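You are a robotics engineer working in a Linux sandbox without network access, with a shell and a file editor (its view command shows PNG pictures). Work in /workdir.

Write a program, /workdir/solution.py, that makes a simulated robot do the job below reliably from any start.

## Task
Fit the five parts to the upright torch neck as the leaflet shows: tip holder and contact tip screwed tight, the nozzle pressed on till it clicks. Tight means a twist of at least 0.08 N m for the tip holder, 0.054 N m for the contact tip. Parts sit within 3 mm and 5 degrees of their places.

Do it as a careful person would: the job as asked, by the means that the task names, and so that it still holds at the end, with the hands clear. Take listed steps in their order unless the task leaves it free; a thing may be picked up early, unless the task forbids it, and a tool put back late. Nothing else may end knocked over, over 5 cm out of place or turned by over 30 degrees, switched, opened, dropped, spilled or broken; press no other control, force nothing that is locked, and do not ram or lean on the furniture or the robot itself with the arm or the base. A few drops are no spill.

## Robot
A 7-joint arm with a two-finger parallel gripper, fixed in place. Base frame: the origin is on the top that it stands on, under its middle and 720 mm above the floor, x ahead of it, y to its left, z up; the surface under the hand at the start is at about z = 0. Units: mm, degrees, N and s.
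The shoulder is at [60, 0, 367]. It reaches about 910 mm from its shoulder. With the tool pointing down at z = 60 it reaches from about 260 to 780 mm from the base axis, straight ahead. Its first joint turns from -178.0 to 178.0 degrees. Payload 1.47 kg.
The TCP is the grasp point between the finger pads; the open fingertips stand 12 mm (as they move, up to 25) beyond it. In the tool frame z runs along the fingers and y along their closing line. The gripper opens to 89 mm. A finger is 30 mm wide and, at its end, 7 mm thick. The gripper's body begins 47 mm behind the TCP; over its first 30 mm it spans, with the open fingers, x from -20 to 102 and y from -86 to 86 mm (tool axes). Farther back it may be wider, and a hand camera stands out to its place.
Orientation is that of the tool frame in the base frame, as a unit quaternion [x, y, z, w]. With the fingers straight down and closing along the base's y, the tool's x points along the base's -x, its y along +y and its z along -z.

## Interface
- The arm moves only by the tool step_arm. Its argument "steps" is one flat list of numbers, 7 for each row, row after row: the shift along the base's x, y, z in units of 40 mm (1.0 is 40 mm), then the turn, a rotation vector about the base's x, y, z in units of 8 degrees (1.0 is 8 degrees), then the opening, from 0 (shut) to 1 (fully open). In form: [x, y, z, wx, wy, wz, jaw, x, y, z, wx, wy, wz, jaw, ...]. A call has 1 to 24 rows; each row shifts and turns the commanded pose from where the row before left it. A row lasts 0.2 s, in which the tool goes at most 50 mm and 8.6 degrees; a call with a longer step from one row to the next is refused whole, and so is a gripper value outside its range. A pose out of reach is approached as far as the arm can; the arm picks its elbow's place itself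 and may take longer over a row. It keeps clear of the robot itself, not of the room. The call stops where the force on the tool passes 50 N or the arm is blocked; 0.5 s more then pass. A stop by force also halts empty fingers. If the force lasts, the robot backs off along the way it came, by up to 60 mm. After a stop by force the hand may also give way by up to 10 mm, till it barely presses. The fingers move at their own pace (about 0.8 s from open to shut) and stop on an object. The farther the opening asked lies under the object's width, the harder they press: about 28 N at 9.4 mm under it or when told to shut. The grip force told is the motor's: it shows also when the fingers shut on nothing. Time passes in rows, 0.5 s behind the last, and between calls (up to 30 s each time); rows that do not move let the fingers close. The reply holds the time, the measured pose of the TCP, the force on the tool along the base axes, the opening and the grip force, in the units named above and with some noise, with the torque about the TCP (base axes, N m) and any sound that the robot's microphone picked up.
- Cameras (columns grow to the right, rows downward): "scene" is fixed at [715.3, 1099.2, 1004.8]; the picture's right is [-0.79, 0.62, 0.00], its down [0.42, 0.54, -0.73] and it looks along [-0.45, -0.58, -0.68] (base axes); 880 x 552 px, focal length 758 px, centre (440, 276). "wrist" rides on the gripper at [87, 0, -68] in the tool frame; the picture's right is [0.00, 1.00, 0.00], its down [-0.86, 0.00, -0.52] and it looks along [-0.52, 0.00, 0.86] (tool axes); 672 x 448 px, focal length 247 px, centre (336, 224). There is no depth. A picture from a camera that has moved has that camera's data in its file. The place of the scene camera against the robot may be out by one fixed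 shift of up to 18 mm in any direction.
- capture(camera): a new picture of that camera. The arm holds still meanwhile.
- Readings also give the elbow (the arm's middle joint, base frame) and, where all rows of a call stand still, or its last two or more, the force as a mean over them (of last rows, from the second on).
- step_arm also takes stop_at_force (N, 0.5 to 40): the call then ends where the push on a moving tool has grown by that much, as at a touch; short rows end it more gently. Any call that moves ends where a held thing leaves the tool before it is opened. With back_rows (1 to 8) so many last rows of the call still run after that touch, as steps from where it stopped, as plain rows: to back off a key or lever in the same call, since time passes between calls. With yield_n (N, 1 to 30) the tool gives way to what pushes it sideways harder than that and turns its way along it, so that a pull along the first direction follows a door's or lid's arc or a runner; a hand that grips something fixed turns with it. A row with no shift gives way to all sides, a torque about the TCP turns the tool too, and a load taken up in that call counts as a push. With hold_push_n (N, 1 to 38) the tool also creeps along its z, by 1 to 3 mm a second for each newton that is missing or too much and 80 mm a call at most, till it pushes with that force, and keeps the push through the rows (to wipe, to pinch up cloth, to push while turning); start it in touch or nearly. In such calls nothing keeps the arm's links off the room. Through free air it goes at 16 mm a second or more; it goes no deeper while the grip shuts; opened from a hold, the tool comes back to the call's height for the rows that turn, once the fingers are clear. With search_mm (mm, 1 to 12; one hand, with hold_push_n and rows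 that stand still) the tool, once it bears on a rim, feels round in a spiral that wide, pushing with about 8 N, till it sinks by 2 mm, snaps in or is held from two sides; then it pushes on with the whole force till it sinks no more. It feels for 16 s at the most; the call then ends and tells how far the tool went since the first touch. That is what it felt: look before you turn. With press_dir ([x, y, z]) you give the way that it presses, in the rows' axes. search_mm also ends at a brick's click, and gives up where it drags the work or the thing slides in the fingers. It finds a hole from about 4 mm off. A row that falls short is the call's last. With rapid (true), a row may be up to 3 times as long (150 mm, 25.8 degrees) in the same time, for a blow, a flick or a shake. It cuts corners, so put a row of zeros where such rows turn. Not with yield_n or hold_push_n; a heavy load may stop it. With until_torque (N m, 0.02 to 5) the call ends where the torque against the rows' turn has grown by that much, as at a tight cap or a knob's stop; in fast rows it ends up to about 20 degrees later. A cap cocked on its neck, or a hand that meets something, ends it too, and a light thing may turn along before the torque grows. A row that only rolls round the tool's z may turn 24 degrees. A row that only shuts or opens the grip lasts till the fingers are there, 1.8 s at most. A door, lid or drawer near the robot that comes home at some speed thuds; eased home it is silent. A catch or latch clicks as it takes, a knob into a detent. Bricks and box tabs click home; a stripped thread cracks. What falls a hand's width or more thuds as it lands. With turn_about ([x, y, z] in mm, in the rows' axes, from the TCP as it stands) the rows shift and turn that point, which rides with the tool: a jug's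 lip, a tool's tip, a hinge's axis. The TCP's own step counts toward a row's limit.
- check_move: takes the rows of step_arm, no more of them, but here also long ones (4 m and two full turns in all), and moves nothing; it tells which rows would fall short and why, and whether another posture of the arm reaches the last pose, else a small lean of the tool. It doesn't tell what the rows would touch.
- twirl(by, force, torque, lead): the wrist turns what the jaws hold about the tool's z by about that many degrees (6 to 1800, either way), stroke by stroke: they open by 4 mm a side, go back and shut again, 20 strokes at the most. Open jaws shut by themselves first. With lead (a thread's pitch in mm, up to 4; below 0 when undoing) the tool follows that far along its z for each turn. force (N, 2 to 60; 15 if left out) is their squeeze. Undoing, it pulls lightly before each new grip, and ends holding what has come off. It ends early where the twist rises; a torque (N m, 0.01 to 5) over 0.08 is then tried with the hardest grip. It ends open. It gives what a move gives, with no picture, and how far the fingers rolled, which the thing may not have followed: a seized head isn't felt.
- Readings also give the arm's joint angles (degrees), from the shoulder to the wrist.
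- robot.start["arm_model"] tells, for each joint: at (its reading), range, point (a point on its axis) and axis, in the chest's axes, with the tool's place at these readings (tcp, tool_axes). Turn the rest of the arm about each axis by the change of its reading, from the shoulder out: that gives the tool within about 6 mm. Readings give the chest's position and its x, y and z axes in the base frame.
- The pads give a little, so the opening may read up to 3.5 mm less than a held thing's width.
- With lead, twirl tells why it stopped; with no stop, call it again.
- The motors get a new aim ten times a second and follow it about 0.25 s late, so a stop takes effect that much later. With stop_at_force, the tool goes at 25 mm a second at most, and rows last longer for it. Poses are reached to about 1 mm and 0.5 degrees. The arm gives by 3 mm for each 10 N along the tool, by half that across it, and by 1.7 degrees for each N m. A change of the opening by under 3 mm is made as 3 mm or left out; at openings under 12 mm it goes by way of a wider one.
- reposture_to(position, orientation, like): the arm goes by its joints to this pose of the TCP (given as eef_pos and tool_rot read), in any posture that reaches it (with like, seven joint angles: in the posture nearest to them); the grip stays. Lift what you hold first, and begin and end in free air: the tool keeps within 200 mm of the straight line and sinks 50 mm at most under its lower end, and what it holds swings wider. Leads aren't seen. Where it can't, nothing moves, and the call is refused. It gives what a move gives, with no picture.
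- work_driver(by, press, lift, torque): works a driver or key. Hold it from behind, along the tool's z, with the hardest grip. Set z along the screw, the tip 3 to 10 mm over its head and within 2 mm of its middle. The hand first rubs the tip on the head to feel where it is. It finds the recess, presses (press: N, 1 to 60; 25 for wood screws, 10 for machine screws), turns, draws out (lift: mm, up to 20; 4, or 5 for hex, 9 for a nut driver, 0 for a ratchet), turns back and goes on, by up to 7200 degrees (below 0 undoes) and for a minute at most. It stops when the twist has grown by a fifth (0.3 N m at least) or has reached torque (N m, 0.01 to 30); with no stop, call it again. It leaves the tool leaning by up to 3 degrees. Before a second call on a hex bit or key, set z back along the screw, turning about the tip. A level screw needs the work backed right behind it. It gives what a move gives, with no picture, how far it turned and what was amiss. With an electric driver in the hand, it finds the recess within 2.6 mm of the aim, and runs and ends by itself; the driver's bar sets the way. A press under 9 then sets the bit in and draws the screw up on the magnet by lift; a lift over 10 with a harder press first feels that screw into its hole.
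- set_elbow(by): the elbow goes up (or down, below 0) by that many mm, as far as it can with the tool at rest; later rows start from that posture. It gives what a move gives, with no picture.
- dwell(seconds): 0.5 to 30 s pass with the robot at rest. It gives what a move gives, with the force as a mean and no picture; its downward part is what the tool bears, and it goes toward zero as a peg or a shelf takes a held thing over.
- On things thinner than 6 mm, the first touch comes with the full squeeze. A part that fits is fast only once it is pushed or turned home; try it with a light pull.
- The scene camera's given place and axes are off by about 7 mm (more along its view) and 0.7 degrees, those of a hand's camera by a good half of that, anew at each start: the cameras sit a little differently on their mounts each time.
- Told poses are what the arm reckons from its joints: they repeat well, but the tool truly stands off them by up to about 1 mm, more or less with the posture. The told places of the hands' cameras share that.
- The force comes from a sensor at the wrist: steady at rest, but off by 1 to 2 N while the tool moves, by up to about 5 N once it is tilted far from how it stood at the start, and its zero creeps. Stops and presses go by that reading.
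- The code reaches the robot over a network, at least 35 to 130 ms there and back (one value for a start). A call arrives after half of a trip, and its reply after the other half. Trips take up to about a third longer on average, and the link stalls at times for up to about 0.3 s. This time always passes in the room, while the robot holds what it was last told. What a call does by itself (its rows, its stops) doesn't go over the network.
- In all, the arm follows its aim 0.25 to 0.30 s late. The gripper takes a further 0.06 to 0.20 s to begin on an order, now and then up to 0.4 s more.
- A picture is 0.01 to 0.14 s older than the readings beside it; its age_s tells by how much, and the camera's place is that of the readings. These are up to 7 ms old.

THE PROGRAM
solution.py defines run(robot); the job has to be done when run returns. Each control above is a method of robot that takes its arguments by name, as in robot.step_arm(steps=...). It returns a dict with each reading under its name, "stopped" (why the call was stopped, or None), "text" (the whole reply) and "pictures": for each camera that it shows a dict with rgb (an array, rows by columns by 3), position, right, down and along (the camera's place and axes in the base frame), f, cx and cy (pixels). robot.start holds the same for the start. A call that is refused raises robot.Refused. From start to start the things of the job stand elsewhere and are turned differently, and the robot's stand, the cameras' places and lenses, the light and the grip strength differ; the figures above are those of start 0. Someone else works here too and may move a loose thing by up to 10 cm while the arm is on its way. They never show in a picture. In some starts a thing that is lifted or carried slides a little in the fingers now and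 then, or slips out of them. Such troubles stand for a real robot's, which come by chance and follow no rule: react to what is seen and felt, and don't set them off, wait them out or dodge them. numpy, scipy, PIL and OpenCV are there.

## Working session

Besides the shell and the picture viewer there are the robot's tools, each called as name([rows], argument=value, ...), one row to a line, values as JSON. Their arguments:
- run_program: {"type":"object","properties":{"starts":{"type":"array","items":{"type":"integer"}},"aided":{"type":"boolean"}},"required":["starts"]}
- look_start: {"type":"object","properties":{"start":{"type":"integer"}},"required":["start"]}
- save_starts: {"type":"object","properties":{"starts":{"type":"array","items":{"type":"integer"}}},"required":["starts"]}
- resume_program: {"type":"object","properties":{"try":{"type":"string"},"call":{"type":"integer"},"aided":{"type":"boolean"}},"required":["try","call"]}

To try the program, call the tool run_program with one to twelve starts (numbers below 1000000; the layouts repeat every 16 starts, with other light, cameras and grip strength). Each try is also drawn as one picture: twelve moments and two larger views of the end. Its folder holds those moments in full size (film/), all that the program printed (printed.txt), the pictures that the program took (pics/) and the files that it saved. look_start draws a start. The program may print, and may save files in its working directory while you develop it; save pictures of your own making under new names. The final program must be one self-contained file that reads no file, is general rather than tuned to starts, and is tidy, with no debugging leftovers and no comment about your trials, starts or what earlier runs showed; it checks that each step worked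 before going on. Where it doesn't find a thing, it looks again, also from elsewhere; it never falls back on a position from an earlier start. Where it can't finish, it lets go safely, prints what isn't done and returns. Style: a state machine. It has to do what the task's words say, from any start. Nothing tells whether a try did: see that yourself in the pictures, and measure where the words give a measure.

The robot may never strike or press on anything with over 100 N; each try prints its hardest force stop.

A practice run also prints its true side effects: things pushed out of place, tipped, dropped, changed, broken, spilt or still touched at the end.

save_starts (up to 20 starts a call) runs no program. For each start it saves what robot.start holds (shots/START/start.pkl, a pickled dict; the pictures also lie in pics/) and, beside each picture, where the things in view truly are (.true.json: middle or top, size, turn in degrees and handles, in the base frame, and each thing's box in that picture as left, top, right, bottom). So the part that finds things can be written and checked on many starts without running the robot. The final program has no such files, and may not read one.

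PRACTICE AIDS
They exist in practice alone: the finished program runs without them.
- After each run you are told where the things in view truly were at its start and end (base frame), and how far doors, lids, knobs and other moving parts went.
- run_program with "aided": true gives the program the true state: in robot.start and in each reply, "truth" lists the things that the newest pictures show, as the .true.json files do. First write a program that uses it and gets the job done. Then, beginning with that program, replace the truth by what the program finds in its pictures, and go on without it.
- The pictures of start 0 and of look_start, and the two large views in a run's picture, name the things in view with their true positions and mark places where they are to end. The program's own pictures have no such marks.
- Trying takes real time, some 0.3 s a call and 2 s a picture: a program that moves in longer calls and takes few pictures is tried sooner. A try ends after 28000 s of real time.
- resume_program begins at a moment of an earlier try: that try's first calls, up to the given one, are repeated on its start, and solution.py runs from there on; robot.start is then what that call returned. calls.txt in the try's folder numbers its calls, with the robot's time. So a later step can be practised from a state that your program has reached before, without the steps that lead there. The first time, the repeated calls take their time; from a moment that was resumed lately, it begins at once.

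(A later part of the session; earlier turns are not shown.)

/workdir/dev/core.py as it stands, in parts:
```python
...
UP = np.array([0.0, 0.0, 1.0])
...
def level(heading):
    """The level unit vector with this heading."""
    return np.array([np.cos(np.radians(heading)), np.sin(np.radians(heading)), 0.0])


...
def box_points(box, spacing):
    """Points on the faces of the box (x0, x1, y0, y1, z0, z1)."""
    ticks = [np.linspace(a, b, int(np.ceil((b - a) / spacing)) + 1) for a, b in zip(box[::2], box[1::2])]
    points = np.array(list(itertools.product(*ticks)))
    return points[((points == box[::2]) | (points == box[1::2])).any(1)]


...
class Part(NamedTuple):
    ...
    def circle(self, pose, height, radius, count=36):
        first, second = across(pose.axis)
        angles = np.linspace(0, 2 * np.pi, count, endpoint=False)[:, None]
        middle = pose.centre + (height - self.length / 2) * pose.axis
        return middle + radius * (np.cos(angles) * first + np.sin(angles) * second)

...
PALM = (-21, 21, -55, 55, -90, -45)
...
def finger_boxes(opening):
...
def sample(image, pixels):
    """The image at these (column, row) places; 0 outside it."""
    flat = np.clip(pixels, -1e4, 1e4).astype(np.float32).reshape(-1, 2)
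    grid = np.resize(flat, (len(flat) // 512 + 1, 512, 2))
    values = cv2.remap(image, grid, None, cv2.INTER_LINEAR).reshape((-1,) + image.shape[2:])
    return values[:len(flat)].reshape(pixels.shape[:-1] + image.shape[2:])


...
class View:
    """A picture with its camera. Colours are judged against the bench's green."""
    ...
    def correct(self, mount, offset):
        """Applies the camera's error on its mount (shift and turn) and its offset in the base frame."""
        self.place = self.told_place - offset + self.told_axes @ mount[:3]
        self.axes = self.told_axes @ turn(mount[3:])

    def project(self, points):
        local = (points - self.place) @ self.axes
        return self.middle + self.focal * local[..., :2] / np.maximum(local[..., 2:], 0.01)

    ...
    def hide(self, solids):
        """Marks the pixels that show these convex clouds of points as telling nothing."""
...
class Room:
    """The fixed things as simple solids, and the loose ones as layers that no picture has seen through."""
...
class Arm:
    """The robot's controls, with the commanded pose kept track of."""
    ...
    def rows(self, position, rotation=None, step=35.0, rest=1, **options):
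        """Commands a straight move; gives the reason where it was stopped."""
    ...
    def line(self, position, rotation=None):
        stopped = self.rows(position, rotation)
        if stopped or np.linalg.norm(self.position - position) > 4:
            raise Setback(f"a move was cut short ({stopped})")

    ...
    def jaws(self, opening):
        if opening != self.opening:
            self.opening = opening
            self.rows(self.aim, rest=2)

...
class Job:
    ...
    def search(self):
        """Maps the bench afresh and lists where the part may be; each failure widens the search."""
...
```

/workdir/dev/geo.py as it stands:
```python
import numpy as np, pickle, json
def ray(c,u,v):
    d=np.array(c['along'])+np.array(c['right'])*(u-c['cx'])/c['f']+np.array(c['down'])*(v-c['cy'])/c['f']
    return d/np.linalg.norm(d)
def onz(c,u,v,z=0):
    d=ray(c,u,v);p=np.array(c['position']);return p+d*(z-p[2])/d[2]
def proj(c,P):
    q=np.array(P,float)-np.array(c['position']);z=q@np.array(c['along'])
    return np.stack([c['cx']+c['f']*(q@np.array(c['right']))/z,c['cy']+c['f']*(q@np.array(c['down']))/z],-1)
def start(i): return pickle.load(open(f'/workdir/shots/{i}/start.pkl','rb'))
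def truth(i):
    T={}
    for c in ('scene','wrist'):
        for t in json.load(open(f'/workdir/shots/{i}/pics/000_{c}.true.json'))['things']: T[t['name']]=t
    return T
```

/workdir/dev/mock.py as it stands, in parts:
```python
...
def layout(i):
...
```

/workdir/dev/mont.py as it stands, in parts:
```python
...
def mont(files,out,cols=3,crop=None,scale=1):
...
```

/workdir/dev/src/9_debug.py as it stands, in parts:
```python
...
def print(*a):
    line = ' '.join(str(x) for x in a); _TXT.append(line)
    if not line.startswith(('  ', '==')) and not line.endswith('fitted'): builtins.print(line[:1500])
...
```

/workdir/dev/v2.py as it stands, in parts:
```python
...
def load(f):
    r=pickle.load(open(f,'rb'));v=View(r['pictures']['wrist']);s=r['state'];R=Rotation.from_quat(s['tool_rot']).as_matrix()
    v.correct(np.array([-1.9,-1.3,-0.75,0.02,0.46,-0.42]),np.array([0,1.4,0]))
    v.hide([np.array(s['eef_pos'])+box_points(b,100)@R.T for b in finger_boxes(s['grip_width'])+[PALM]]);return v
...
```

```bash
cd /workdir; cat > dev/lg.py <<'E'
import sys,pickle,glob,os;sys.path.insert(0,'/workdir/dev')
from core import *
np.set_printoptions(precision=1,suppress=True,linewidth=200)
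class Run:
    def __init__(s,name):
        s.dir=glob.glob(f'/workdir/runs/{name}')[0];s.log=pickle.load(open(s.dir+'/log.pkl','rb'))
        files=[f for f in sorted(glob.glob(s.dir+'/pics/*.png'),key=lambda f:int(os.path.basename(f).split('_')[0])) if not os.path.basename(f).startswith('000')]
        caps=[k for k,e in enumerate(s.log) if e[0]=='capture'];s.files=dict(zip(caps,files));s.caps=caps
        import re
        t=open(s.dir+'/debug.txt').read();m=re.search(r'END \[(.*?)\] \[(.*?)\] \[(.*?)\]',t)
        s.neck,s.mount,s.offset=(np.array(x.split(),float) for x in m.groups())
        g=lambda n:(lambda m:np.array(m[-1].split(),float) if m else None)(re.findall(n+r' \[(.*?)\]',t))
        s.plate,s.leaflet=g('fit_plate'),g('fit_leaflet')
    def state(s,k):
        while not isinstance(s.log[k][2],dict) or 'eef_pos' not in s.log[k][2]:k-=1
        r=s.log[k][2];return np.array(r['eef_pos']),Rotation.from_quat(r['tool_rot']).as_matrix(),r
    def truth(s,k,name):
        while k>=0:
            r=s.log[k][2]
            if isinstance(r,dict):
                t=r.get('truth') or [];t=t.get('things',[]) if isinstance(t,dict) else t
                for x in t:
                    if name in x['name']:return x
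            k-=1
    def picture(s,k):
        (c,p),=s.log[k][2]['pictures'].items();return dict(p,rgb=cv2.imread(s.files[k])[...,::-1].copy())
    def view(s,k,hide=True):
        v=View(s.picture(k));v.correct(s.mount,s.offset);p,R,r=s.state(k)
        if hide:v.hide([p+box_points(b,100)@R.T for b in finger_boxes(r['grip_width'])+[PALM]])
        return v
    def room(s):
        r=Room();r.neck,r.plate,r.leaflet=s.neck,s.plate,s.leaflet;return r
    def show(s,name,a,b):
        for k in range(a,b+1):
            n,args,r=s.log[k]
            if n=='capture':print(k,'pic');continue
            if not isinstance(r,dict):continue
            p,R,_=s.state(k);t=s.truth(k,name)
            print(k,n[:4],p,'z',R[:,2].round(2).tolist(),'w',r['grip_width'],r['grip_force'],'| T',t['centre'],t['yaw'],t['tilt'],'inhand',(np.array(t['centre'])-p)@R,(r['stopped'] or '')[:40])
if __name__=='__main__': Run(sys.argv[1]).show(sys.argv[2],int(sys.argv[3]),int(sys.argv[4]))
E
python dev/lg.py 017_start2 holder 124 130; python dev/lg.py 017_start2 holder 160 165; python dev/lg.py 017_start2 nozzle 450 457;  python dev/lg.py 017_start2 nozzle 485 491; python dev/lg.py 017_start4 tip 231 0
```

```text
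124 step [366.  185.5  28.6] z [0.1, 0.18, -0.98] w 34.0 0.1 | T [369.0, 189.0, 8.0] -119.0 90 inhand [ 1.  -0.2 21.1] stopped in row 11: the force on the tool
125 step [365.8 185.3  29.6] z [0.1, 0.18, -0.98] w 34.0 0.1 | T [369.0, 189.0, 8.0] -119.0 90 inhand [ 1.  -0.3 22.1] 
126 step [365.8 185.4  29.5] z [0.1, 0.18, -0.98] w 16.1 28.1 | T [369.0, 189.0, 8.0] -119.0 90 inhand [ 1.1 -0.2 22. ] 
127 pic
128 step [365.8 184.8  80. ] z [0.1, 0.18, -0.98] w 0.0 22.8 | T [372.0, 200.0, 8.0] -120.0 90 inhand [-1.7 -0.9 73.8] stopped in row 3: the held thing left th
129 step [365.8 184.8  79.9] z [0.1, 0.18, -0.98] w 0.0 22.5 | T [371.0, 199.0, 8.0] -120.0 90 inhand [-2.1  0.4 73.4] 
130 step [365.8 184.8  79.9] z [0.1, 0.18, -0.98] w 28.1 0.0 | T [371.0, 199.0, 8.0] -120.0 90 inhand [-2.1  0.4 73.4] 
160 step [368.3 195.3  28.7] z [0.1, 0.18, -0.98] w 34.0 0.0 | T [371.0, 199.0, 8.0] -120.0 90 inhand [-0.6  0.1 21.2] 
161 step [368.8 196.   30.3] z [0.1, 0.19, -0.98] w 16.1 28.0 | T [371.0, 200.0, 8.0] -118.0 90 inhand [-0.  -0.2 22.8] 
162 pic
163 step [368.6 195.6  78.9] z [0.1, 0.18, -0.98] w 0.0 23.2 | T [439.0, 136.0, 8.0] 168.0 90 inhand [-90.4 -32.7  65.6] stopped in row 3: the held thing left th
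164 step [368.7 195.6  78.9] z [0.1, 0.18, -0.98] w 0.0 22.7 | T [592.0, 103.0, 8.0] 168.0 90 inhand [-240.3   11.    74.9] 
165 step [368.7 195.6  78.8] z [0.1, 0.18, -0.98] w 28.1 0.0 | T [674.0, 86.0, 8.0] 168.0 90 inhand [-320.3   35.1   79.9] 
450 step [661.3 267.   28.4] z [-0.21, 0.22, -0.95] w 28.1 28.2 | T [663.0, 265.0, 14.0] -132.0 90 inhand [ 6.9  0.2 12.9] 
451 pic
452 step [660.5 267.6  72.1] z [-0.22, 0.22, -0.95] w 28.1 27.7 | T [662.0, 265.0, 58.0] -131.0 90 inhand [ 7.1  0.7 12.5] 
453 repo [660.4 267.6 162. ] z [-0.22, 0.22, -0.95] w 28.1 28.2 | T [662.0, 266.0, 148.0] -130.0 90 inhand [ 6.5 -0.1 12.6] 
454 repo [602.  300.1  80.8] z [0.81, -0.51, -0.3] w 27.1 1.4 | T [666.0, 267.0, 30.0] -139.0 86 inhand [-26.6  -6.   83.8] 
455 step [601.8 300.1  80.6] z [0.81, -0.5, -0.31] w 0.0 22.6 | T [656.0, 276.0, 14.0] 59.0 90 inhand [-45.4  -8.4  76.3] stopped in row 1: the held thing left th
456 step [601.8 300.1  80.6] z [0.81, -0.51, -0.31] w 0.0 22.5 | T [656.0, 277.0, 14.0] 63.0 90 inhand [-45.6  -9.4  75.8] 
457 step [601.8 300.1  80.5] z [0.81, -0.51, -0.31] w 40.0 0.0 | T [656.0, 277.0, 14.0] 63.0 90 inhand [-45.5  -9.4  75.7] 
485 step [653.2 278.   28.5] z [-0.28, 0.14, -0.95] w 27.6 27.8 | T [655.0, 277.0, 14.0] 62.0 90 inhand [ 6.5  0.  13.1] 
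486 pic
487 step [653.4 277.9  72.3] z [-0.28, 0.15, -0.95] w 27.6 27.8 | T [655.0, 277.0, 58.0] 62.0 90 inhand [ 6.2  0.  13. ] 
489 repo [588.  322.3  74.5] z [-0.24, 0.48, -0.85] w 0.0 20.8 | T [575.0, 435.0, 14.0] 88.0 90 inhand [ 33.4 -61.2 108. ] the held thing left the tool; the comman
490 step [588.1 324.2  75.6] z [-0.24, 0.48, -0.84] w 0.0 20.3 | T [578.0, 564.0, 13.0] -91.0 90 inhand [  84.4 -159.7  170. ] 
491 step [588.1 324.1  75.5] z [-0.24, 0.48, -0.84] w 40.0 0.1 | T [528.0, 817.0, -706.0] -84.0 90 inhand [168.1   7.9 910.5] 
```

```bash
cd /workdir; python dev/lg.py 017_start8 holder 119 124; python dev/lg.py 017_start8 nozzle 364 369; python dev/lg.py 017_start8 nozzle 486 491; python dev/lg.py 017_start5 nozzle 481 487;python dev/lg.py 017_start5 nozzle 541 545;  python dev/lg.py 017_start6 holder 98 128 | grep -v "pic"
```

```text
119 step [375.9 449.9  33.6] z [-0.0, 0.0, -1.0] w 33.8 0.1 | T [376.0, 449.0, 14.0] -66.0 0 inhand [-0.7  0.6 19.6] 
120 step [375.9 449.9  32.6] z [-0.0, 0.0, -1.0] w 15.8 27.6 | T [375.0, 449.0, 14.0] -66.0 0 inhand [-1.3 -0.2 18.6] 
121 pic
122 step [375.6 449.5  78. ] z [-0.0, 0.0, -1.0] w 0.0 22.0 | T [358.0, 463.0, 8.0] -127.0 90 inhand [  1. -22.  70.] stopped in row 3: the held thing left th
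123 step [375.6 449.6  77.9] z [-0.0, 0.0, -1.0] w 0.0 21.7 | T [358.0, 463.0, 8.0] -127.0 90 inhand [  0.9 -22.   69.9] 
124 step [375.6 449.6  77.9] z [-0.0, 0.0, -1.0] w 28.1 0.0 | T [358.0, 463.0, 8.0] -127.0 90 inhand [  0.9 -22.   69.9] 
364 step [241.3 732.3  28.8] z [0.23, 0.2, -0.95] w 28.1 27.9 | T [239.0, 730.0, 14.0] 139.0 90 inhand [ 7.6 -0.2 13.1] 
365 pic
366 step [240.5 732.   72.6] z [0.23, 0.2, -0.95] w 28.1 27.7 | T [238.0, 730.0, 58.0] 94.0 90 inhand [ 7.5  0.2 12.9] 
367 repo [241.8 730.3 109.3] z [0.23, 0.2, -0.95] w 0.0 21.5 | T [289.0, 775.0, 14.0] -53.0 90 inhand [-32.4   2.3 110.7] the held thing left the tool; the comman
368 step [241.  731.  110.1] z [0.23, 0.2, -0.95] w 0.0 21.7 | T [289.0, 775.0, 14.0] -48.0 90 inhand [-32.3   1.2 111.5] 
369 step [240.9 730.9 110.1] z [0.23, 0.2, -0.95] w 40.0 0.0 | T [289.0, 775.0, 14.0] -48.0 90 inhand [-32.9   1.  111.4] 
486 step [434.1 479.9  28.1] z [-0.22, -0.22, -0.95] w 45.7 0.1 | T [436.0, 481.0, 14.0] -45.0 90 inhand [ 6.4  0.6 12.7] 
487 step [434.2 480.   28.7] z [-0.22, -0.22, -0.95] w 27.7 28.2 | T [436.0, 481.0, 14.0] -45.0 90 inhand [ 6.4  0.6 13.4] 
488 pic
489 step [433.7 480.2  73.2] z [-0.22, -0.22, -0.95] w 0.0 15.8 | T [418.0, 471.0, 14.0] -23.0 90 inhand [ 1.6 -4.6 61.7] stopped in row 3: the held thing left th
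490 step [433.8 480.2  73.2] z [-0.22, -0.22, -0.95] w 0.0 15.6 | T [412.0, 473.0, 14.0] -23.0 90 inhand [ -1.1 -10.3  62.6] 
491 step [433.8 480.2  73.1] z [-0.22, -0.22, -0.95] w 40.0 0.0 | T [412.0, 473.0, 14.0] -23.0 90 inhand [ -1.2 -10.3  62.5] 
481 step [ 438.1 -412.7   29.3] z [0.26, 0.16, -0.95] w 28.1 27.8 | T [437.0, -413.0, 14.0] 129.0 90 inhand [ 5.8  0.3 14.2] 
482 pic
483 step [ 438.  -412.7   74.3] z [0.26, 0.16, -0.95] w 28.1 28.4 | T [437.0, -413.0, 59.0] 89.0 90 inhand [ 5.7  0.3 14.2] 
485 repo [ 472.7 -364.6  111.3] z [0.5, 0.22, -0.84] w 0.0 22.9 | T [541.0, -318.0, 14.0] -174.0 90 inhand [-18.5  -9.8 126. ] the held thing left the tool; the comman
486 step [ 472.6 -363.8  110.6] z [0.5, 0.22, -0.84] w 0.0 22.3 | T [595.0, -312.0, 14.0] 6.0 90 inhand [-14.6 -56.9 153.4] 
487 step [ 472.6 -363.8  110.5] z [0.5, 0.22, -0.84] w 39.9 0.0 | T [598.0, -311.0, 14.0] 6.0 90 inhand [-15.1 -59.6 155.1] 
541 step [ 566.9 -258.9   29.2] z [-0.28, 0.12, -0.95] w 27.0 27.6 | T [568.0, -259.0, 14.0] 66.0 90 inhand [ 5.7 -0.3 14.1] 
542 pic
543 step [ 566.7 -258.7   74.8] z [-0.28, 0.12, -0.95] w 0.0 23.0 | T [558.0, -258.0, 14.0] 66.0 90 inhand [10.8  2.9 60.4] stopped in row 3: the held thing left th
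544 step [ 566.7 -258.7   74.7] z [-0.28, 0.12, -0.95] w 0.0 22.2 | T [558.0, -258.0, 14.0] 66.0 90 inhand [10.9  2.8 60.3] 
545 step [ 566.7 -258.7   74.7] z [-0.28, 0.12, -0.95] w 39.9 0.0 | T [558.0, -258.0, 14.0] 66.0 90 inhand [10.9  2.8 60.3] 
98 step [ 498.3 -333.5   33. ] z [0.0, 0.0, -1.0] w 33.2 0.1 | T [496.0, -336.0, 8.0] 23.0 90 inhand [-3.1  1.5 25. ] 
99 step [ 498.1 -333.5   33. ] z [0.0, 0.0, -1.0] w 13.9 27.8 | T [496.0, -336.0, 8.0] -67.0 90 inhand [-2.9  1.6 25. ] 
101 step [ 498.2 -333.    78. ] z [0.0, 0.0, -1.0] w 13.9 28.6 | T [496.0, -335.0, 53.0] -69.0 90 inhand [-2.8  1.1 25. ] 
102 repo [ 414.6 -269.2  218.3] z [-0.0, -0.0, -1.0] w 13.9 28.0 | T [412.0, -269.0, 193.0] -97.0 90 inhand [-2.1  1.3 25.3] 
103 repo [ 414.8 -269.1  178.1] z [-0.0, 0.0, -1.0] w 13.9 28.1 | T [413.0, -269.0, 153.0] -117.0 90 inhand [-1.5  1.  25.1] 
104 step [ 414.6 -269.2  178. ] z [-0.0, 0.0, -1.0] w 13.9 27.5 | T [413.0, -269.0, 153.0] -120.0 90 inhand [-1.4  0.8 25. ] 
105 step [ 414.7 -269.1  162.6] z [-0.0, 0.0, -1.0] w 13.9 27.9 | T [413.0, -269.0, 137.0] -120.0 90 inhand [-1.4  0.9 25.6] 
107 step [ 414.9 -269.3  159.7] z [-0.0, 0.0, -1.0] w 13.9 27.8 | T [413.0, -269.0, 134.0] -120.0 90 inhand [-1.7  0.9 25.7] 
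108 step [ 415.1 -269.4  155.9] z [-0.0, 0.0, -1.0] w 13.9 27.5 | T [413.0, -269.0, 131.0] -121.0 90 inhand [-1.9  0.9 24.9] 
109 step [ 415.1 -269.4  153.3] z [-0.0, 0.0, -1.0] w 13.9 27.4 | T [413.0, -269.0, 128.0] -124.0 90 inhand [-1.9  0.9 25.3] stopped in row 6: the force on the tool 
110 step [ 412.3 -268.7  153.7] z [0.01, -0.0, -1.0] w 13.9 28.0 | T [411.0, -269.0, 128.0] -166.0 91 inhand [-1.1  1.1 25.7] 
111 step [ 412.7 -267.9  153.5] z [-0.0, -0.01, -1.0] w 13.9 28.0 | T [411.0, -268.0, 128.0] 172.0 90 inhand [-1.4  0.9 25.5] stopped in row 4: the force on the tool 
112 step [ 412.9 -268.1  158.4] z [0.0, -0.01, -1.0] w 13.9 27.9 | T [411.0, -268.0, 133.0] 167.0 90 inhand [-1.8  0.9 25.4] 
113 step [ 414.8 -269.7  158.5] z [0.0, -0.0, -1.0] w 13.9 27.6 | T [413.0, -269.0, 133.0] -145.0 90 inhand [-2.   0.5 25.5] 
114 step [ 414.9 -268.9  159.4] z [0.0, -0.0, -1.0] w 13.9 27.4 | T [413.0, -269.0, 134.0] -144.0 90 inhand [-1.5  1.2 25.4] 
115 step [ 415.  -269.2  159.4] z [0.0, -0.0, -1.0] w 13.9 28.0 | T [413.0, -269.0, 134.0] -145.0 90 inhand [-1.8  1.  25.4] 
116 step [ 415.  -269.8  155.9] z [0.0, -0.0, -1.0] w 13.9 27.3 | T [413.0, -270.0, 130.0] -145.0 90 inhand [-1.6  1.3 25.9] 
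117 step [ 415.  -269.7  153.5] z [0.0, -0.0, -1.0] w 13.9 28.3 | T [413.0, -270.0, 128.0] -146.0 90 inhand [-1.5  1.4 25.5] stopped in row 6: the force on the tool 
118 step [ 420.  -271.5  153.5] z [0.0, 0.0, -1.0] w 13.9 27.9 | T [418.0, -271.0, 128.0] -135.0 90 inhand [-1.9  0.9 25.5] 
119 step [ 418.8 -272.2  153.5] z [0.0, -0.0, -1.0] w 13.9 28.1 | T [417.0, -272.0, 128.0] -139.0 90 inhand [-1.7  0.9 25.5] stopped in row 4: the force on the tool 
120 step [ 418.3 -272.5  158.6] z [0.0, -0.0, -1.0] w 13.9 27.9 | T [416.0, -272.0, 133.0] -138.0 90 inhand [-2.2  1.  25.6] 
121 step [ 415.2 -269.   158.7] z [-0.0, 0.01, -1.0] w 13.9 27.6 | T [413.0, -269.0, 133.0] -105.0 90 inhand [-1.6  1.4 25.7] 
122 step [ 415.1 -270.4  159.5] z [-0.0, 0.01, -1.0] w 13.9 27.7 | T [413.0, -270.0, 134.0] -107.0 90 inhand [-1.7  1.  25.5] 
123 step [ 414.1 -268.7  159. ] z [-0.0, 0.01, -1.0] w 13.9 27.6 | T [412.0, -268.0, 134.0] -105.0 90 inhand [-1.9  0.8 25. ] 
124 step [ 414.2 -268.7  155.7] z [-0.0, 0.01, -1.0] w 13.9 27.5 | T [412.0, -268.0, 130.0] -104.0 90 inhand [-2.   0.8 25.7] 
125 step [ 414.4 -268.9  153.6] z [-0.0, 0.01, -1.0] w 13.9 27.7 | T [412.0, -268.0, 128.0] -107.0 90 inhand [-2.3  0.8 25.6] stopped in row 6: the force on the tool 
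126 step [ 419.2 -272.6  153.3] z [0.01, 0.0, -1.0] w 13.9 28.1 | T [417.0, -272.0, 128.0] -129.0 90 inhand [-2.2  1.  25.3] 
127 step [ 418.2 -272.6  153.4] z [0.0, 0.0, -1.0] w 13.9 27.7 | T [416.0, -272.0, 128.0] -124.0 90 inhand [-2.1  0.9 25.4] stopped in row 4: the force on the tool 
128 step [ 417.5 -272.2  158.5] z [0.0, 0.0, -1.0] w 13.9 27.9 | T [416.0, -272.0, 133.0] -122.0 90 inhand [-1.3  0.8 25.5] 
```

```bash
cd /workdir; cat > dev/expbase.py <<'E'

np.set_printoptions(precision=1,suppress=True,linewidth=200)
def tr(r,name):
    t=r.get('truth') or [];t=t.get('things',[]) if isinstance(t,dict) else t
    return next((x for x in t if name in x['name']),None)
def rep(arm,name,tag=''):
    r=arm.reply;t=tr(r,name)
    print(tag,r['t'],arm.position,'w',r['grip_width'],r['grip_force'],'Fz',r['ft_force'][2],t and (t['centre'],t['yaw'],t['tilt'],((np.array(t['centre'])-arm.position)@arm.rotation).round(1).tolist()),(r['stopped'] or '')[:45],[l for l in r['text'].split('\n') if 'heard' in l])
E
cat dev/core.py dev/expbase.py > solution.py; cat >> solution.py <<'E'
def run(robot):
    arm=Arm(robot);arm.opening=0
    for k in range(10):
        s=arm.rows(arm.aim+8*UP,step=4,rest=0);rep(arm,'holder')
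        if s:break
    for k in range(3):arm.rows(arm.aim);rep(arm,'holder')
E
```

```text
(no output)
```

resume_program(try="017_start2", call=162, aided=true)

```text
start 2: the program ran to its end; ended at 231 s after 7 calls; force stops 0; side effects: none; picture: runs/018_start2/film.png
truly, at the start (base frame, mm): insulating ring middle [324.0, 426.0, 6.0], turned 178.0 degrees; gas diffuser middle [560.0, 482.0, 10.0], turned 160.0 degrees; tip holder middle [423.0, 108.0, 8.0], turned 13.0 degrees; contact tip middle [225.0, 354.0, 6.0], turned -88.0 degrees; gas nozzle middle [663.0, 266.0, 14.0], turned -44.0 degrees; leaflet middle [504.0, -54.0, 133.0], turned -176.0 degrees
truly, at the end (base frame, mm): insulating ring middle [435.0, 252.0, 91.0], turned 154.0 degrees; gas diffuser middle [560.0, 482.0, 10.0], turned 160.0 degrees; tip holder middle [306.0, 59.0, 8.0], turned -113.0 degrees; contact tip middle [225.0, 354.0, 6.0], turned -88.0 degrees; gas nozzle middle [663.0, 266.0, 14.0], turned -44.0 degrees; leaflet middle [504.0, -54.0, 133.0], turned -176.0 degrees
 225.0 [368.6 195.3  36.3] w 16.1 28.4 Fz -0.5 ([371.0, 199.0, 14.0], -118.0, 90, [-0.3, -0.3, 22.7])  []
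 226.0 [368.5 195.5  44.9] w 16.1 27.5 Fz -0.6 ([371.0, 199.0, 23.0], -118.0, 90, [-0.5, -0.4, 22.3])  []
 227.0 [367.9 195.5  52.3] w 12.4 1.6 Fz -0.3 ([359.0, 187.0, 8.0], -112.0, 90, [3.7, -20.6, 40.9])  []
 227.5 [368.5 195.8  53.5] w 0.0 22.9 Fz -0.2 ([337.0, 134.0, 8.0], -113.0, 90, [-2.1, -77.3, 30.1]) stopped in row 1: the held thing left the too []
 228.5 [368.5 195.7  53.4] w 0.0 23.1 Fz -0.5 ([312.0, 72.0, 8.0], 67.0, 90, [-10.0, -142.1, 16.3])  []
 229.5 [368.5 195.7  53.4] w 0.0 22.4 Fz -0.4 ([306.0, 59.0, 8.0], -113.0, 90, [-11.0, -156.1, 13.3])  []
 230.5 [368.5 195.7  53.4] w 0.0 22.9 Fz -0.3 ([306.0, 59.0, 8.0], -113.0, 90, [-11.0, -156.1, 13.3])  []
```

```bash
cd /workdir; cat dev/core.py dev/expbase.py > solution.py; cat >> solution.py <<'E'
def run(robot):
    arm=Arm(robot);arm.opening=34
    arm.jaws(12.5);rep(arm,'holder')
    for k in range(10):
        s=arm.rows(arm.aim+8*UP,step=4,rest=0);rep(arm,'holder')
        if s:break
    for k in range(3):arm.rows(arm.aim);rep(arm,'holder')
E
```

```text
(no output)
```

resume_program(try="017_start2", call=160, aided=true)

```text
start 2: the program ran to its end; ended at 231 s after 7 calls; force stops 0; side effects: none; picture: runs/019_start2/film.png
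truly, at the start (base frame, mm): insulating ring middle [324.0, 426.0, 6.0], turned 178.0 degrees; gas diffuser middle [560.0, 482.0, 10.0], turned 160.0 degrees; tip holder middle [423.0, 108.0, 8.0], turned 13.0 degrees; contact tip middle [225.0, 354.0, 6.0], turned -88.0 degrees; gas nozzle middle [663.0, 266.0, 14.0], turned -44.0 degrees; leaflet middle [504.0, -54.0, 133.0], turned -176.0 degrees
truly, at the end (base frame, mm): insulating ring middle [435.0, 252.0, 91.0], turned 154.0 degrees; gas diffuser middle [560.0, 482.0, 10.0], turned 160.0 degrees; tip holder middle [306.0, 38.0, 8.0], turned 98.0 degrees; contact tip middle [225.0, 354.0, 6.0], turned -88.0 degrees; gas nozzle middle [663.0, 266.0, 14.0], turned -44.0 degrees; leaflet middle [504.0, -54.0, 133.0], turned -176.0 degrees
 224.1 [368.7 195.8  30.5] w 16.1 18.3 Fz 4.3 ([371.0, 200.0, 8.0], -119.0, 90, [0.1, -0.1, 23.0])  []
 225.1 [367.9 195.5  36.3] w 16.1 17.4 Fz -0.4 ([371.0, 199.0, 14.0], -119.0, 90, [-1.0, -0.2, 22.8])  []
 226.1 [368.5 195.   44.2] w 16.1 17.9 Fz -0.2 ([371.0, 199.0, 22.0], -119.0, 90, [-0.2, -0.0, 22.7])  []
 227.5 [368.  195.2  52.4] w 11.2 0.0 Fz 0.0 ([325.0, 81.0, 8.0], 70.0, 90, [-18.3, -127.2, 18.4]) stopped in row 2: the held thing left the too []
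 228.5 [367.9 195.1  52.3] w 11.2 0.1 Fz -0.3 ([306.0, 38.0, 8.0], 98.0, 90, [-22.7, -172.9, 8.6])  []
 229.5 [368.  195.2  52.4] w 11.2 0.1 Fz -0.2 ([306.0, 38.0, 8.0], 98.0, 90, [-22.7, -173.0, 8.6])  []
 230.5 [368.  195.2  52.4] w 11.2 0.1 Fz 0.0 ([306.0, 38.0, 8.0], 98.0, 90, [-22.7, -173.0, 8.6])  []
```

```bash
cd /workdir; cat > dev/slides.py <<'E'
from lg import *
for d in sorted(glob.glob('/workdir/runs/'+sys.argv[1])):
    try:r=Run(os.path.basename(d))
    except Exception as e: continue
    out=[];cur=None
    for k,(n,a,rep) in enumerate(r.log):
        if n=='capture' or not isinstance(rep,dict) or k==0:continue
        held=rep['grip_force']>10 and rep['grip_width']>5
        p,R,_=r.state(k)
        if held:
            if cur is None:
                near=min(('ring','holder','diffuser','contact','nozzle'),key=lambda x:np.linalg.norm(np.array((r.truth(k,x) or {'centre':[9e9]*3})['centre'])-p));cur=[near,k,[]]
            t=r.truth(k,cur[0]);
            if t['centre'][2]>0:cur[2].append(np.r_[(np.array(t['centre'])-p)@R,t['centre'][2],'stop_at_force' in a or 'hold_push_n' in a])
        elif cur:
            v=np.array(cur[2]);g=np.argmax(v[1:,4]>0)+1 if (v[1:,4]>0).any() else len(v);v=v[:g];dd=v[-1,:3]-v[0,:3]
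            lost='left the tool' in (rep['stopped'] or '') or rep['grip_force']<10 and abs(rep['grip_width']-r.state(k-1)[2]['grip_width'])<3
            out.append(f"{cur[0][:4]}@{cur[1]} z{v[0,2]:.0f}"+(f" SLID{dd.round(0)}" if np.linalg.norm(dd)>2.2 else '')+(' LOST' if lost else ''));cur=None
    print(os.path.basename(d),'; '.join(out))
E
cd dev; python slides.py '017*'
```

```text
017_start1 
017_start2 ring@49 z20; hold@126 z22 LOST; hold@161 z23 LOST; hold@193 z19; hold@215 z22; hold@239 z19; diff@283 z18; cont@326 z24; cont@352 z18; cont@406 z19; nozz@450 z13 LOST; nozz@485 z13 LOST
017_start3 ring@50 z21; hold@89 z23; hold@115 z19; diff@161 z18; cont@205 z24; cont@228 z18; nozz@276 z13
017_start4 ring@51 z21 SLID[-0. -0. -4.]; hold@92 z23; hold@118 z19; diff@166 z18; cont@208 z24; cont@232 z19 LOST; cont@264 z18; nozz@308 z12; nozz@331 z13
017_start5 ring@50 z21; hold@121 z24; hold@145 z19; diff@193 z18 SLID[-0. -0. -3.]; cont@240 z24 LOST; cont@276 z18; nozz@481 z14 LOST; nozz@515 z12; nozz@541 z14 LOST; nozz@573 z14
017_start6 ring@57 z21; hold@99 z25 LOST; hold@162 z22 SLID[ 2.  3. -0.]; hold@186 z20; diff@232 z18
017_start7 ring@70 z21; hold@133 z22; hold@159 z20; diff@208 z18; cont@251 z24; cont@278 z19; nozz@322 z13
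017_start8 ring@52 z21; hold@94 z23; hold@120 z19 LOST; hold@151 z19; hold@174 z23; hold@197 z19; diff@245 z18; cont@292 z24; cont@317 z17; nozz@364 z13 LOST; nozz@420 z18; nozz@443 z13; nozz@466 z13; nozz@487 z13 LOST; nozz@517 z13 SLID[-2.  0.  1.]
```

```bash
cd /workdir; for i in 3 4 7 8; do grep -A400 "roll_over gas nozzle" runs/017_start$i/debug.txt | grep -m5 -B4 "identify\|candidates" | grep "picture\|identify\|candid" | cut -c1-220|head -7; done; cat dev/mont.py
```

```text
   [293] picture 59
   identify (0.47 P([634.79 243.79  36.  ] az0.0 el90.0) 9.68) 0.1s
   [296] picture 60
   identify (0.39 P([623.71 247.11  36.  ] az0.0 el90.0) 1.20) 0.1s
   [299] picture 61
   identify (0.39 P([624.77 231.56  36.  ] az0.0 el90.0) 0.14) 0.1s
   [314] picture 65
   [347] picture 70
   identify (0.47 P([495.44 354.11  36.  ] az0.0 el90.0) 8.19) 0.1s
   [350] picture 71
   identify (0.34 P([475.64 361.42  36.  ] az0.0 el-90.0) 0.62) 0.1s
   [365] picture 75
   candidates ((0.42 P([356.51  76.89  36.  ] az0.0 el90.0)) (0.28 P([74.04 76.78 14.  ] az135.0 el0.0)) (0.26 P([74.56 74.38 14.  ] az135.0 el0.0)) (0.24 P([73.32 74.92 14.  ] az135.0 el0.0)) (0.24 P([ 94.64 -38.05  14.
   [369] picture 76
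   [336] picture 71
   identify (0.44 P([334.78 515.23  36.  ] az0.0 el90.0) 1.52) 0.1s
   [339] picture 72
   identify (0.55 P([325.79 510.94  36.  ] az0.0 el90.0) 7.48) 0.1s
   [342] picture 73
   identify (0.42 P([331.29 513.59  36.  ] az0.0 el90.0) 5.33) 0.1s
   [357] picture 77
   [383] picture 75
   candidates ((0.75 P([294.12 782.39  14.  ] az45.0 el0.0)) (0.71 P([293.21 781.95  14.  ] az45.0 el0.0)) (0.69 P([295.1  785.06  14.  ] az45.0 el0.0)) (0.43 P([249.87 660.56  14.  ] az90.0 el0.0)) (0.42 P([253.71 643.2
   [409] picture 83
   candidates ((0.78 P([294.26 780.86  14.  ] az45.0 el0.0)) (0.75 P([292.45 781.07  14.  ] az45.0 el0.0)) (0.74 P([292.18 777.9   14.  ] az45.0 el0.0)) (0.70 P([297.57 784.23  14.  ] az45.0 el0.0)) (0.48 P([252.52 644.7
   [412] picture 84
   identify (0.73 P([289.27 774.88  14.  ] az-136.8 el0.0) 1.23) 0.2s
   [433] picture 87
import sys,pickle,numpy as np
from PIL import Image,ImageDraw
def load(p):
    if p.endswith('.pkl'):
        r=pickle.load(open(p,'rb')); return Image.fromarray(list(r['pictures'].values())[0]['rgb'])
    return Image.open(p).convert('RGB')
def mont(files,out,cols=3,crop=None,scale=1):
    ims=[]
    for f in files:
        im=load(f) if isinstance(f,str) else f
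        if crop: im=im.crop(crop)
        if scale!=1: im=im.resize((int(im.width*scale),int(im.height*scale)),Image.BICUBIC)
        if isinstance(f,str): ImageDraw.Draw(im).text((3,3),f.split('/')[-1],fill=(255,255,0))
        ims.append(im)
    w=max(i.width for i in ims);h=max(i.height for i in ims)
    W=Image.new('RGB',(w*cols,h*((len(ims)+cols-1)//cols)))
    for k,im in enumerate(ims): W.paste(im,((k%cols)*w,(k//cols)*h))
    W.save(out)
```

```bash
cd /workdir/dev; cat > p1.py <<'E'
from lg import *
from mont import mont
from PIL import Image
def ev(v,col):
    return Image.fromarray((np.stack([v.colours[col],v.colours['bench']*.4,1-v.seen],-1)*255).astype(np.uint8))
def pic(v): return Image.fromarray(v.rgb.astype(np.uint8))
if __name__=='__main__':
    r=Run(sys.argv[1]);V=[r.view(int(k)) for k in sys.argv[3:]]
    mont([pic(v) for v in V]+[ev(v,sys.argv[2]) for v in V],'/workdir/pics/a.png',len(V),None,min(1,2/len(V)))
E
python p1.py 017_start3 steel 293 296 314
```

```text
(no output)
```

View /workdir/pics/a.png

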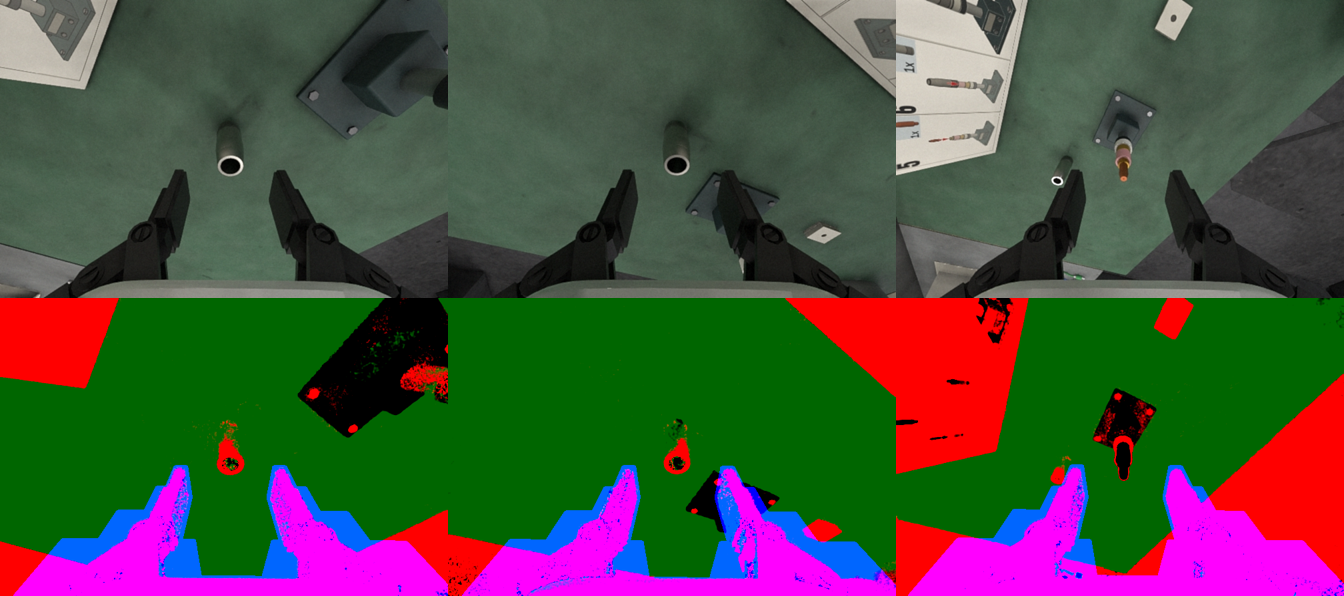

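```bash
cd /workdir/dev; grep -m14 "fit_\|identify\|candidates\|choose None\|not found\|no way" ../runs/017_start1/debug.txt | cut -c1-200; echo; grep -B4 "arm was blocked.*)$" ../runs/017_start5/debug.txt | cut -c1-230; grep "fit_l" ../runs/017_start5/debug.txt; grep -B12 -m1 "not found" ../runs/017_start5/debug.txt | grep "identify\|candid\|picture"| cut -c1-250; grep -B12 -m1 "not found" ../runs/017_start2/debug.txt | grep "identify\|candid\|picture\|==" | cut -c1-250;  grep -B9 -m1 "no longer" ../runs/017_start7/debug.txt | grep "identify\|candid\|picture\|==\|choose" | cut -c1-250
```

```text
   fit_plate [440.25 150.76  45.25] 0.0s
   fit_leaflet [218.9  415.05 315.5 ] 0.7s
   fit_plate [436.27 149.49  45.  ] 0.0s
   fit_leaflet [216.11 411.35 315.5 ] 0.7s
   candidates ((0.52 P([623.72 258.26  14.  ] az60.0 el0.0)) (0.46 P([577.99 291.43  14.  ] az45.0 el0.0)) (0.41 P([560.25 303.51  14.  ] az135.0 el0.0)) (0.28 P([102.53 -13.14  14.  ] az165.0 el0.0))
   identify (0.55 P([619.06 258.19  14.  ] az58.0 el0.0) 1.00) 0.0s
   identify (0.43 P([638.23 242.78  14.  ] az149.2 el0.0) 1.00) 0.0s
   identify (0.53 P([651.51 233.06  14.  ] az59.0 el0.0) 1.00) 0.0s
   identify (0.49 P([570.86 281.43  14.  ] az133.7 el0.0) 1.00) 0.0s
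   identify (0.51 P([576.24 300.88  14.  ] az41.3 el0.0) 1.00) 0.0s
   identify (0.52 P([580.96 293.3   14.  ] az132.6 el0.0) 1.00) 0.0s
   identify (0.52 P([564.91 308.05  14.  ] az136.1 el0.0) 1.00) 0.0s
   identify (0.49 P([575.26 302.19  14.  ] az41.2 el0.0) 1.00) 0.0s
   identify (0.53 P([566.34 307.7   14.  ] az137.1 el0.0) 1.00) 0.0s

   refine (P([  1.25 -99.55  14.  ] az-2.2 el0.0) 0.72) 0.0s
   identify (0.36 P([  1.65 -99.23  14.  ] az-177.7 el0.0) 0.81) 0.1s
   choose Reach([ -43.35 -177.17  240.  ] z[-0. -0. -1.] o60 q[-170.  -20.   39.  148. -163.  -49.  -23.]) 0.1s
   [395] repo t725.4 [-70.7,-287.3,283.3] F[-0.4,-0.2,0.0] w60.4 q[-105,4,-22,122,-163,-58,32] like[-87,22,-43,102,-163,-62,-16]   ['the forearm leant on something, up to 117 N', 'stops so far: 1', 'stopped: the arm was blocked (f
gas nozzle: a swing was cut short (the arm was blocked (forearm on something outside); the commanded pose is now the measured one)
--
   [397] step t727.7 [-70.8,-287.3,283.3] F[-0.1,-0.3,0.1] w60.4 q[-105,4,-22,122,-163,-58,32]    ['stops so far: 1']
== search gas nozzle held None truth ([437.0, -413.0, 14.0], 90)
   choose Reach([ 365.87 -277.95  250.  ] z[ 0.  0. -1.] o60 q[-42.  -5.   0. 136.   0.  49. 130.]) 0.0s
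   [398] repo t729.8 [-66.2,-287.9,316.9] F[-0.3,-0.4,0.0] w60.4 q[-104,2,-22,118,-165,-64,35] like[-94,7,-33,104,-163,-74,36]   ['the wrist leant on something, up to 50 N', 'hardest press of base, trunk or arm so far: 49 N', 'sto
gas nozzle: a swing was cut short (the arm was blocked (hand on something outside); the commanded pose is now the measured one)
   fit_leaflet [ 200.   -491.29  413.  ] 0.7s
   fit_leaflet [ 192.43 -494.14  413.75] 0.7s
   candidates ((0.85 P([ 459.43 -147.3     7.9 ] az30.0 el0.0))) 0.1s
   [82] picture 23
   identify (0.00 P([ 472.38 -130.74   14.  ] az0.0 el-90.0) 0.04) 0.0s
   identify (0.00 P([405.75 138.08   7.9 ] az78.0 el0.0) 0.05) 0.1s
== inspect tip holder held None truth ([369.0, 189.0, 8.0], 90)
   [86] picture 24
   identify (0.00 P([422.56 132.11   7.9 ] az48.0 el0.0) 0.04) 0.0s
== inspect tip holder held None truth ([369.0, 189.0, 8.0], 90)
   identify (0.86 P([294.01 545.86   7.9 ] az-108.2 el0.0) 4.47) 0.1s
== take tip holder held None truth ([294.0, 545.0, 8.0], 90)
   choose Reach([291.12 537.11  29.5 ] z[ 0.1   0.29 -0.95] o34 q[ 77.  39.  -7. 115.  31.   9. 150.]) 0.0s
   [106] picture 30
```

```bash
cd /workdir/dev; python - <<'E'
from mont import mont
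mont([f'../shots/{i}/pics/000_scene.png' for i in (1,5,9,2)],'../pics/a.png',2,None,0.75)
E
```

```text
(no output)
```

View /workdir/pics/a.png

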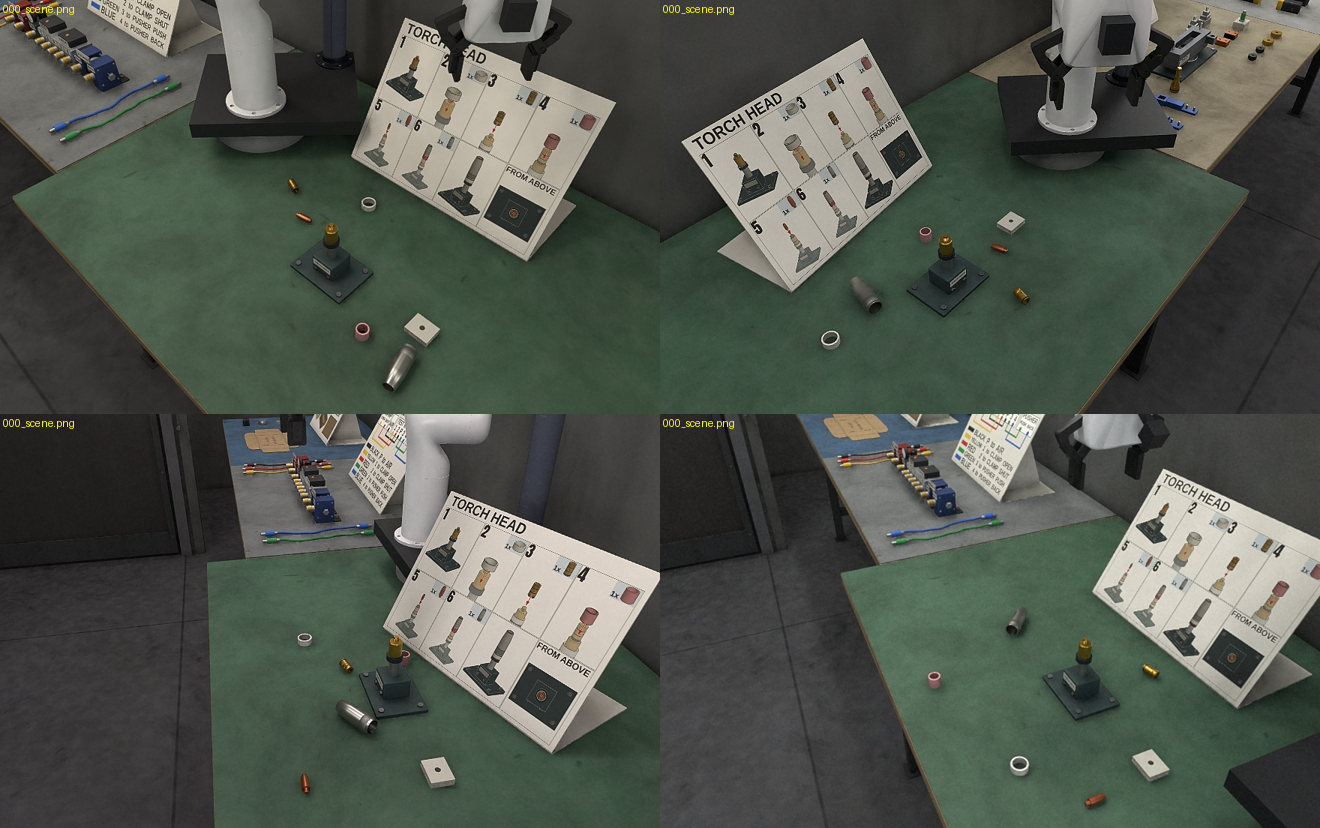

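```bash
cd /workdir/dev; cat > p2.py <<'E'
from lg import *
from mont import mont
from PIL import Image
from geo import start
from mock import layout
ims=[]
for i in range(16):
    s=start(i);t=np.arange(-600,1400,6.);G=np.stack(np.meshgrid(t,t[::-1]-400,[0.]),-1)[:,:,0]
    im=np.zeros(G.shape,np.float32)
    for c in ('scene','wrist'):
        v=View(s['pictures'][c]);px=v.project(G);x=sample(v.rgb,px);ok=(x.sum(-1)>0)
        b=sample(v.colours['bench'],px)>.5;use=ok&((im.sum(-1)==0)|b);im[use]=x[use]*1.4
    im=np.clip(im,0,255).astype(np.uint8)
    P=lambda p:(int((p[0]+600)/6),int((1000-p[1])/6))
    cv2.circle(im,P((0,0)),3,(255,0,0),-1);cv2.circle(im,P((60,0)),130,(255,255,0),1);n,pl,L=layout(i)[:3];cv2.circle(im,P(n),3,(255,0,255),-1)
    cv2.line(im,P(L[:2]+210*level(L[2]+90)[:2]),P(L[:2]-210*level(L[2]+90)[:2]),(0,255,255),1);cv2.putText(im,str(i),(5,20),0,.6,(255,255,255))
    ims.append(Image.fromarray(im))
mont(ims,'../pics/a.png',4)
E
python p2.py
```

```text
(no output)
```

View /workdir/pics/a.png

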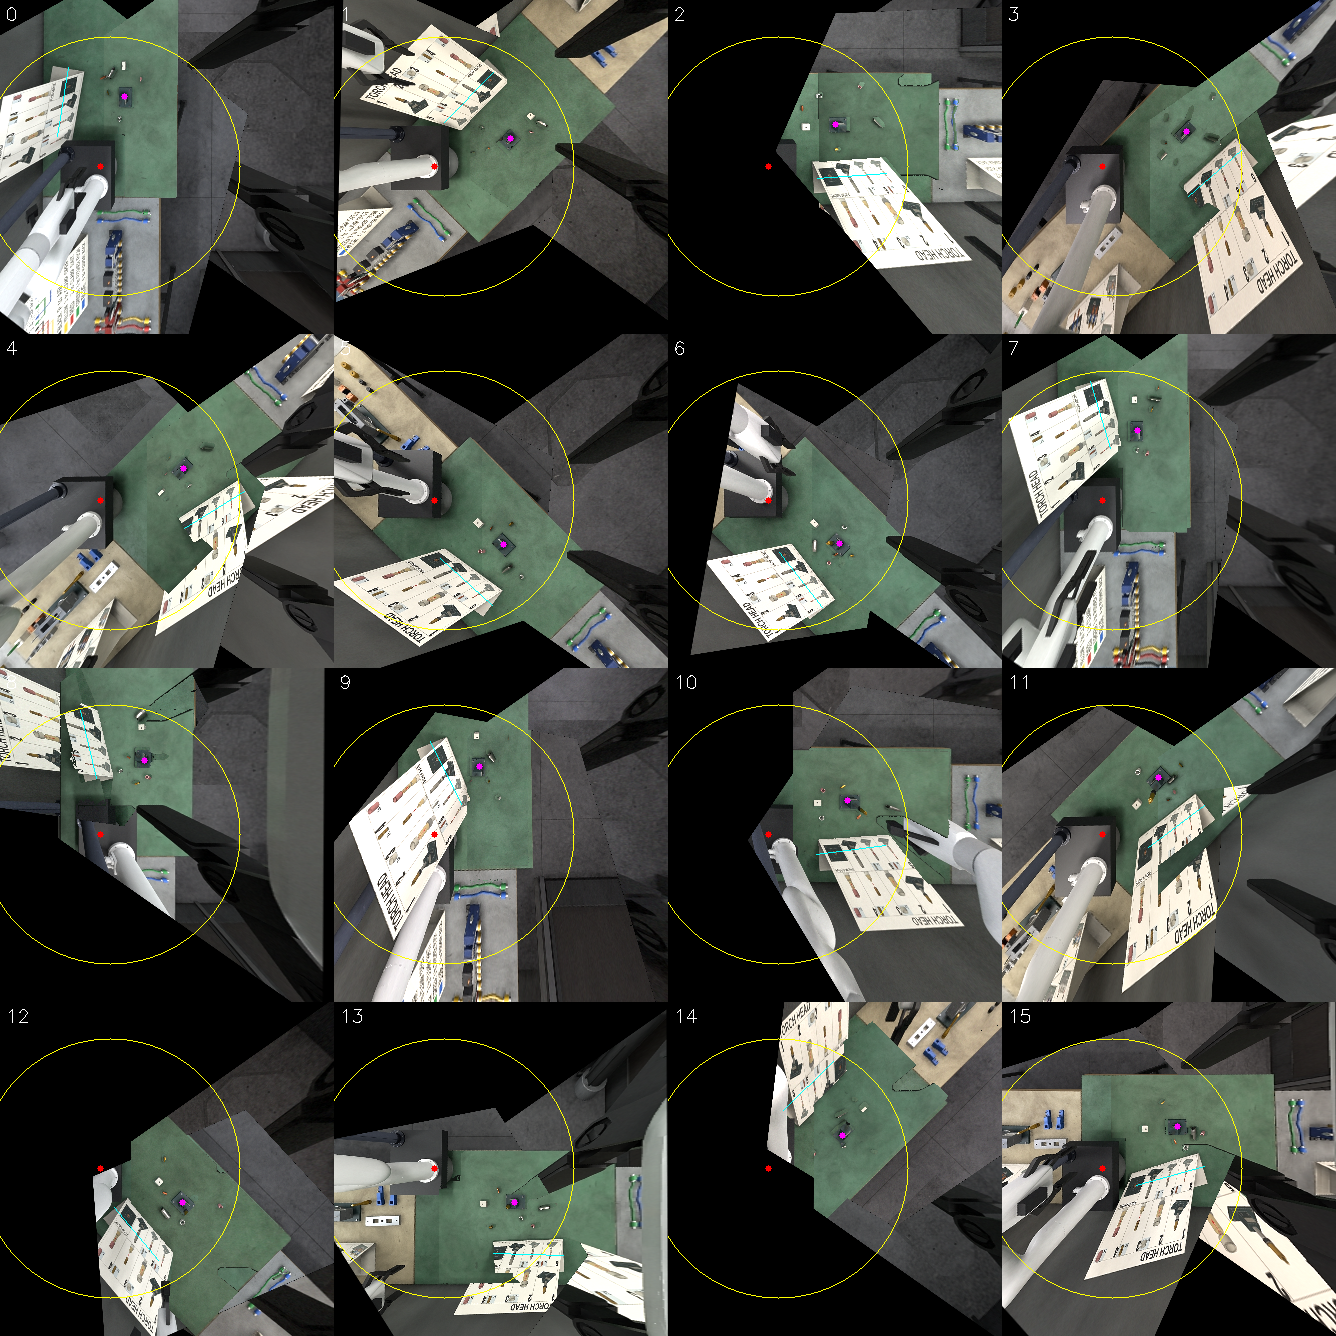

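```bash
cd /workdir/dev; grep -n "picture 1[0-3]$" ../runs/017_start1/debug.txt;  grep -B7 -m2 "no way to take" ../runs/017_start1/debug.txt | cut -c1-160; python p1.py 017_start1 white $(grep "picture 1[0-3]$" ../runs/017_start1/debug.txt | tr -d '[]' | awk '{print $1}' | head -3)
```

```text
47:   [29] picture 10
51:   [32] picture 11
55:   [35] picture 12
59:   [38] picture 13
   identify (0.61 P([621.81 257.09  14.  ] az40.1 el0.0) 1.00) 0.0s
== take insulating ring held None truth ([280.0, 227.0, 6.0], 0)
   choose None 0.0s
   choose None 0.0s
   choose None 0.1s
   choose None 0.1s
   choose None 0.1s
insulating ring: there is no way to take hold of it
--
   identify (0.65 P([646.95 239.15  14.  ] az71.8 el0.0) 1.00) 0.1s
== take insulating ring held None truth ([280.0, 227.0, 6.0], 0)
   choose None 0.0s
   choose None 0.0s
   choose None 0.1s
   choose None 0.1s
   choose None 0.1s
insulating ring: there is no way to take hold of it
```

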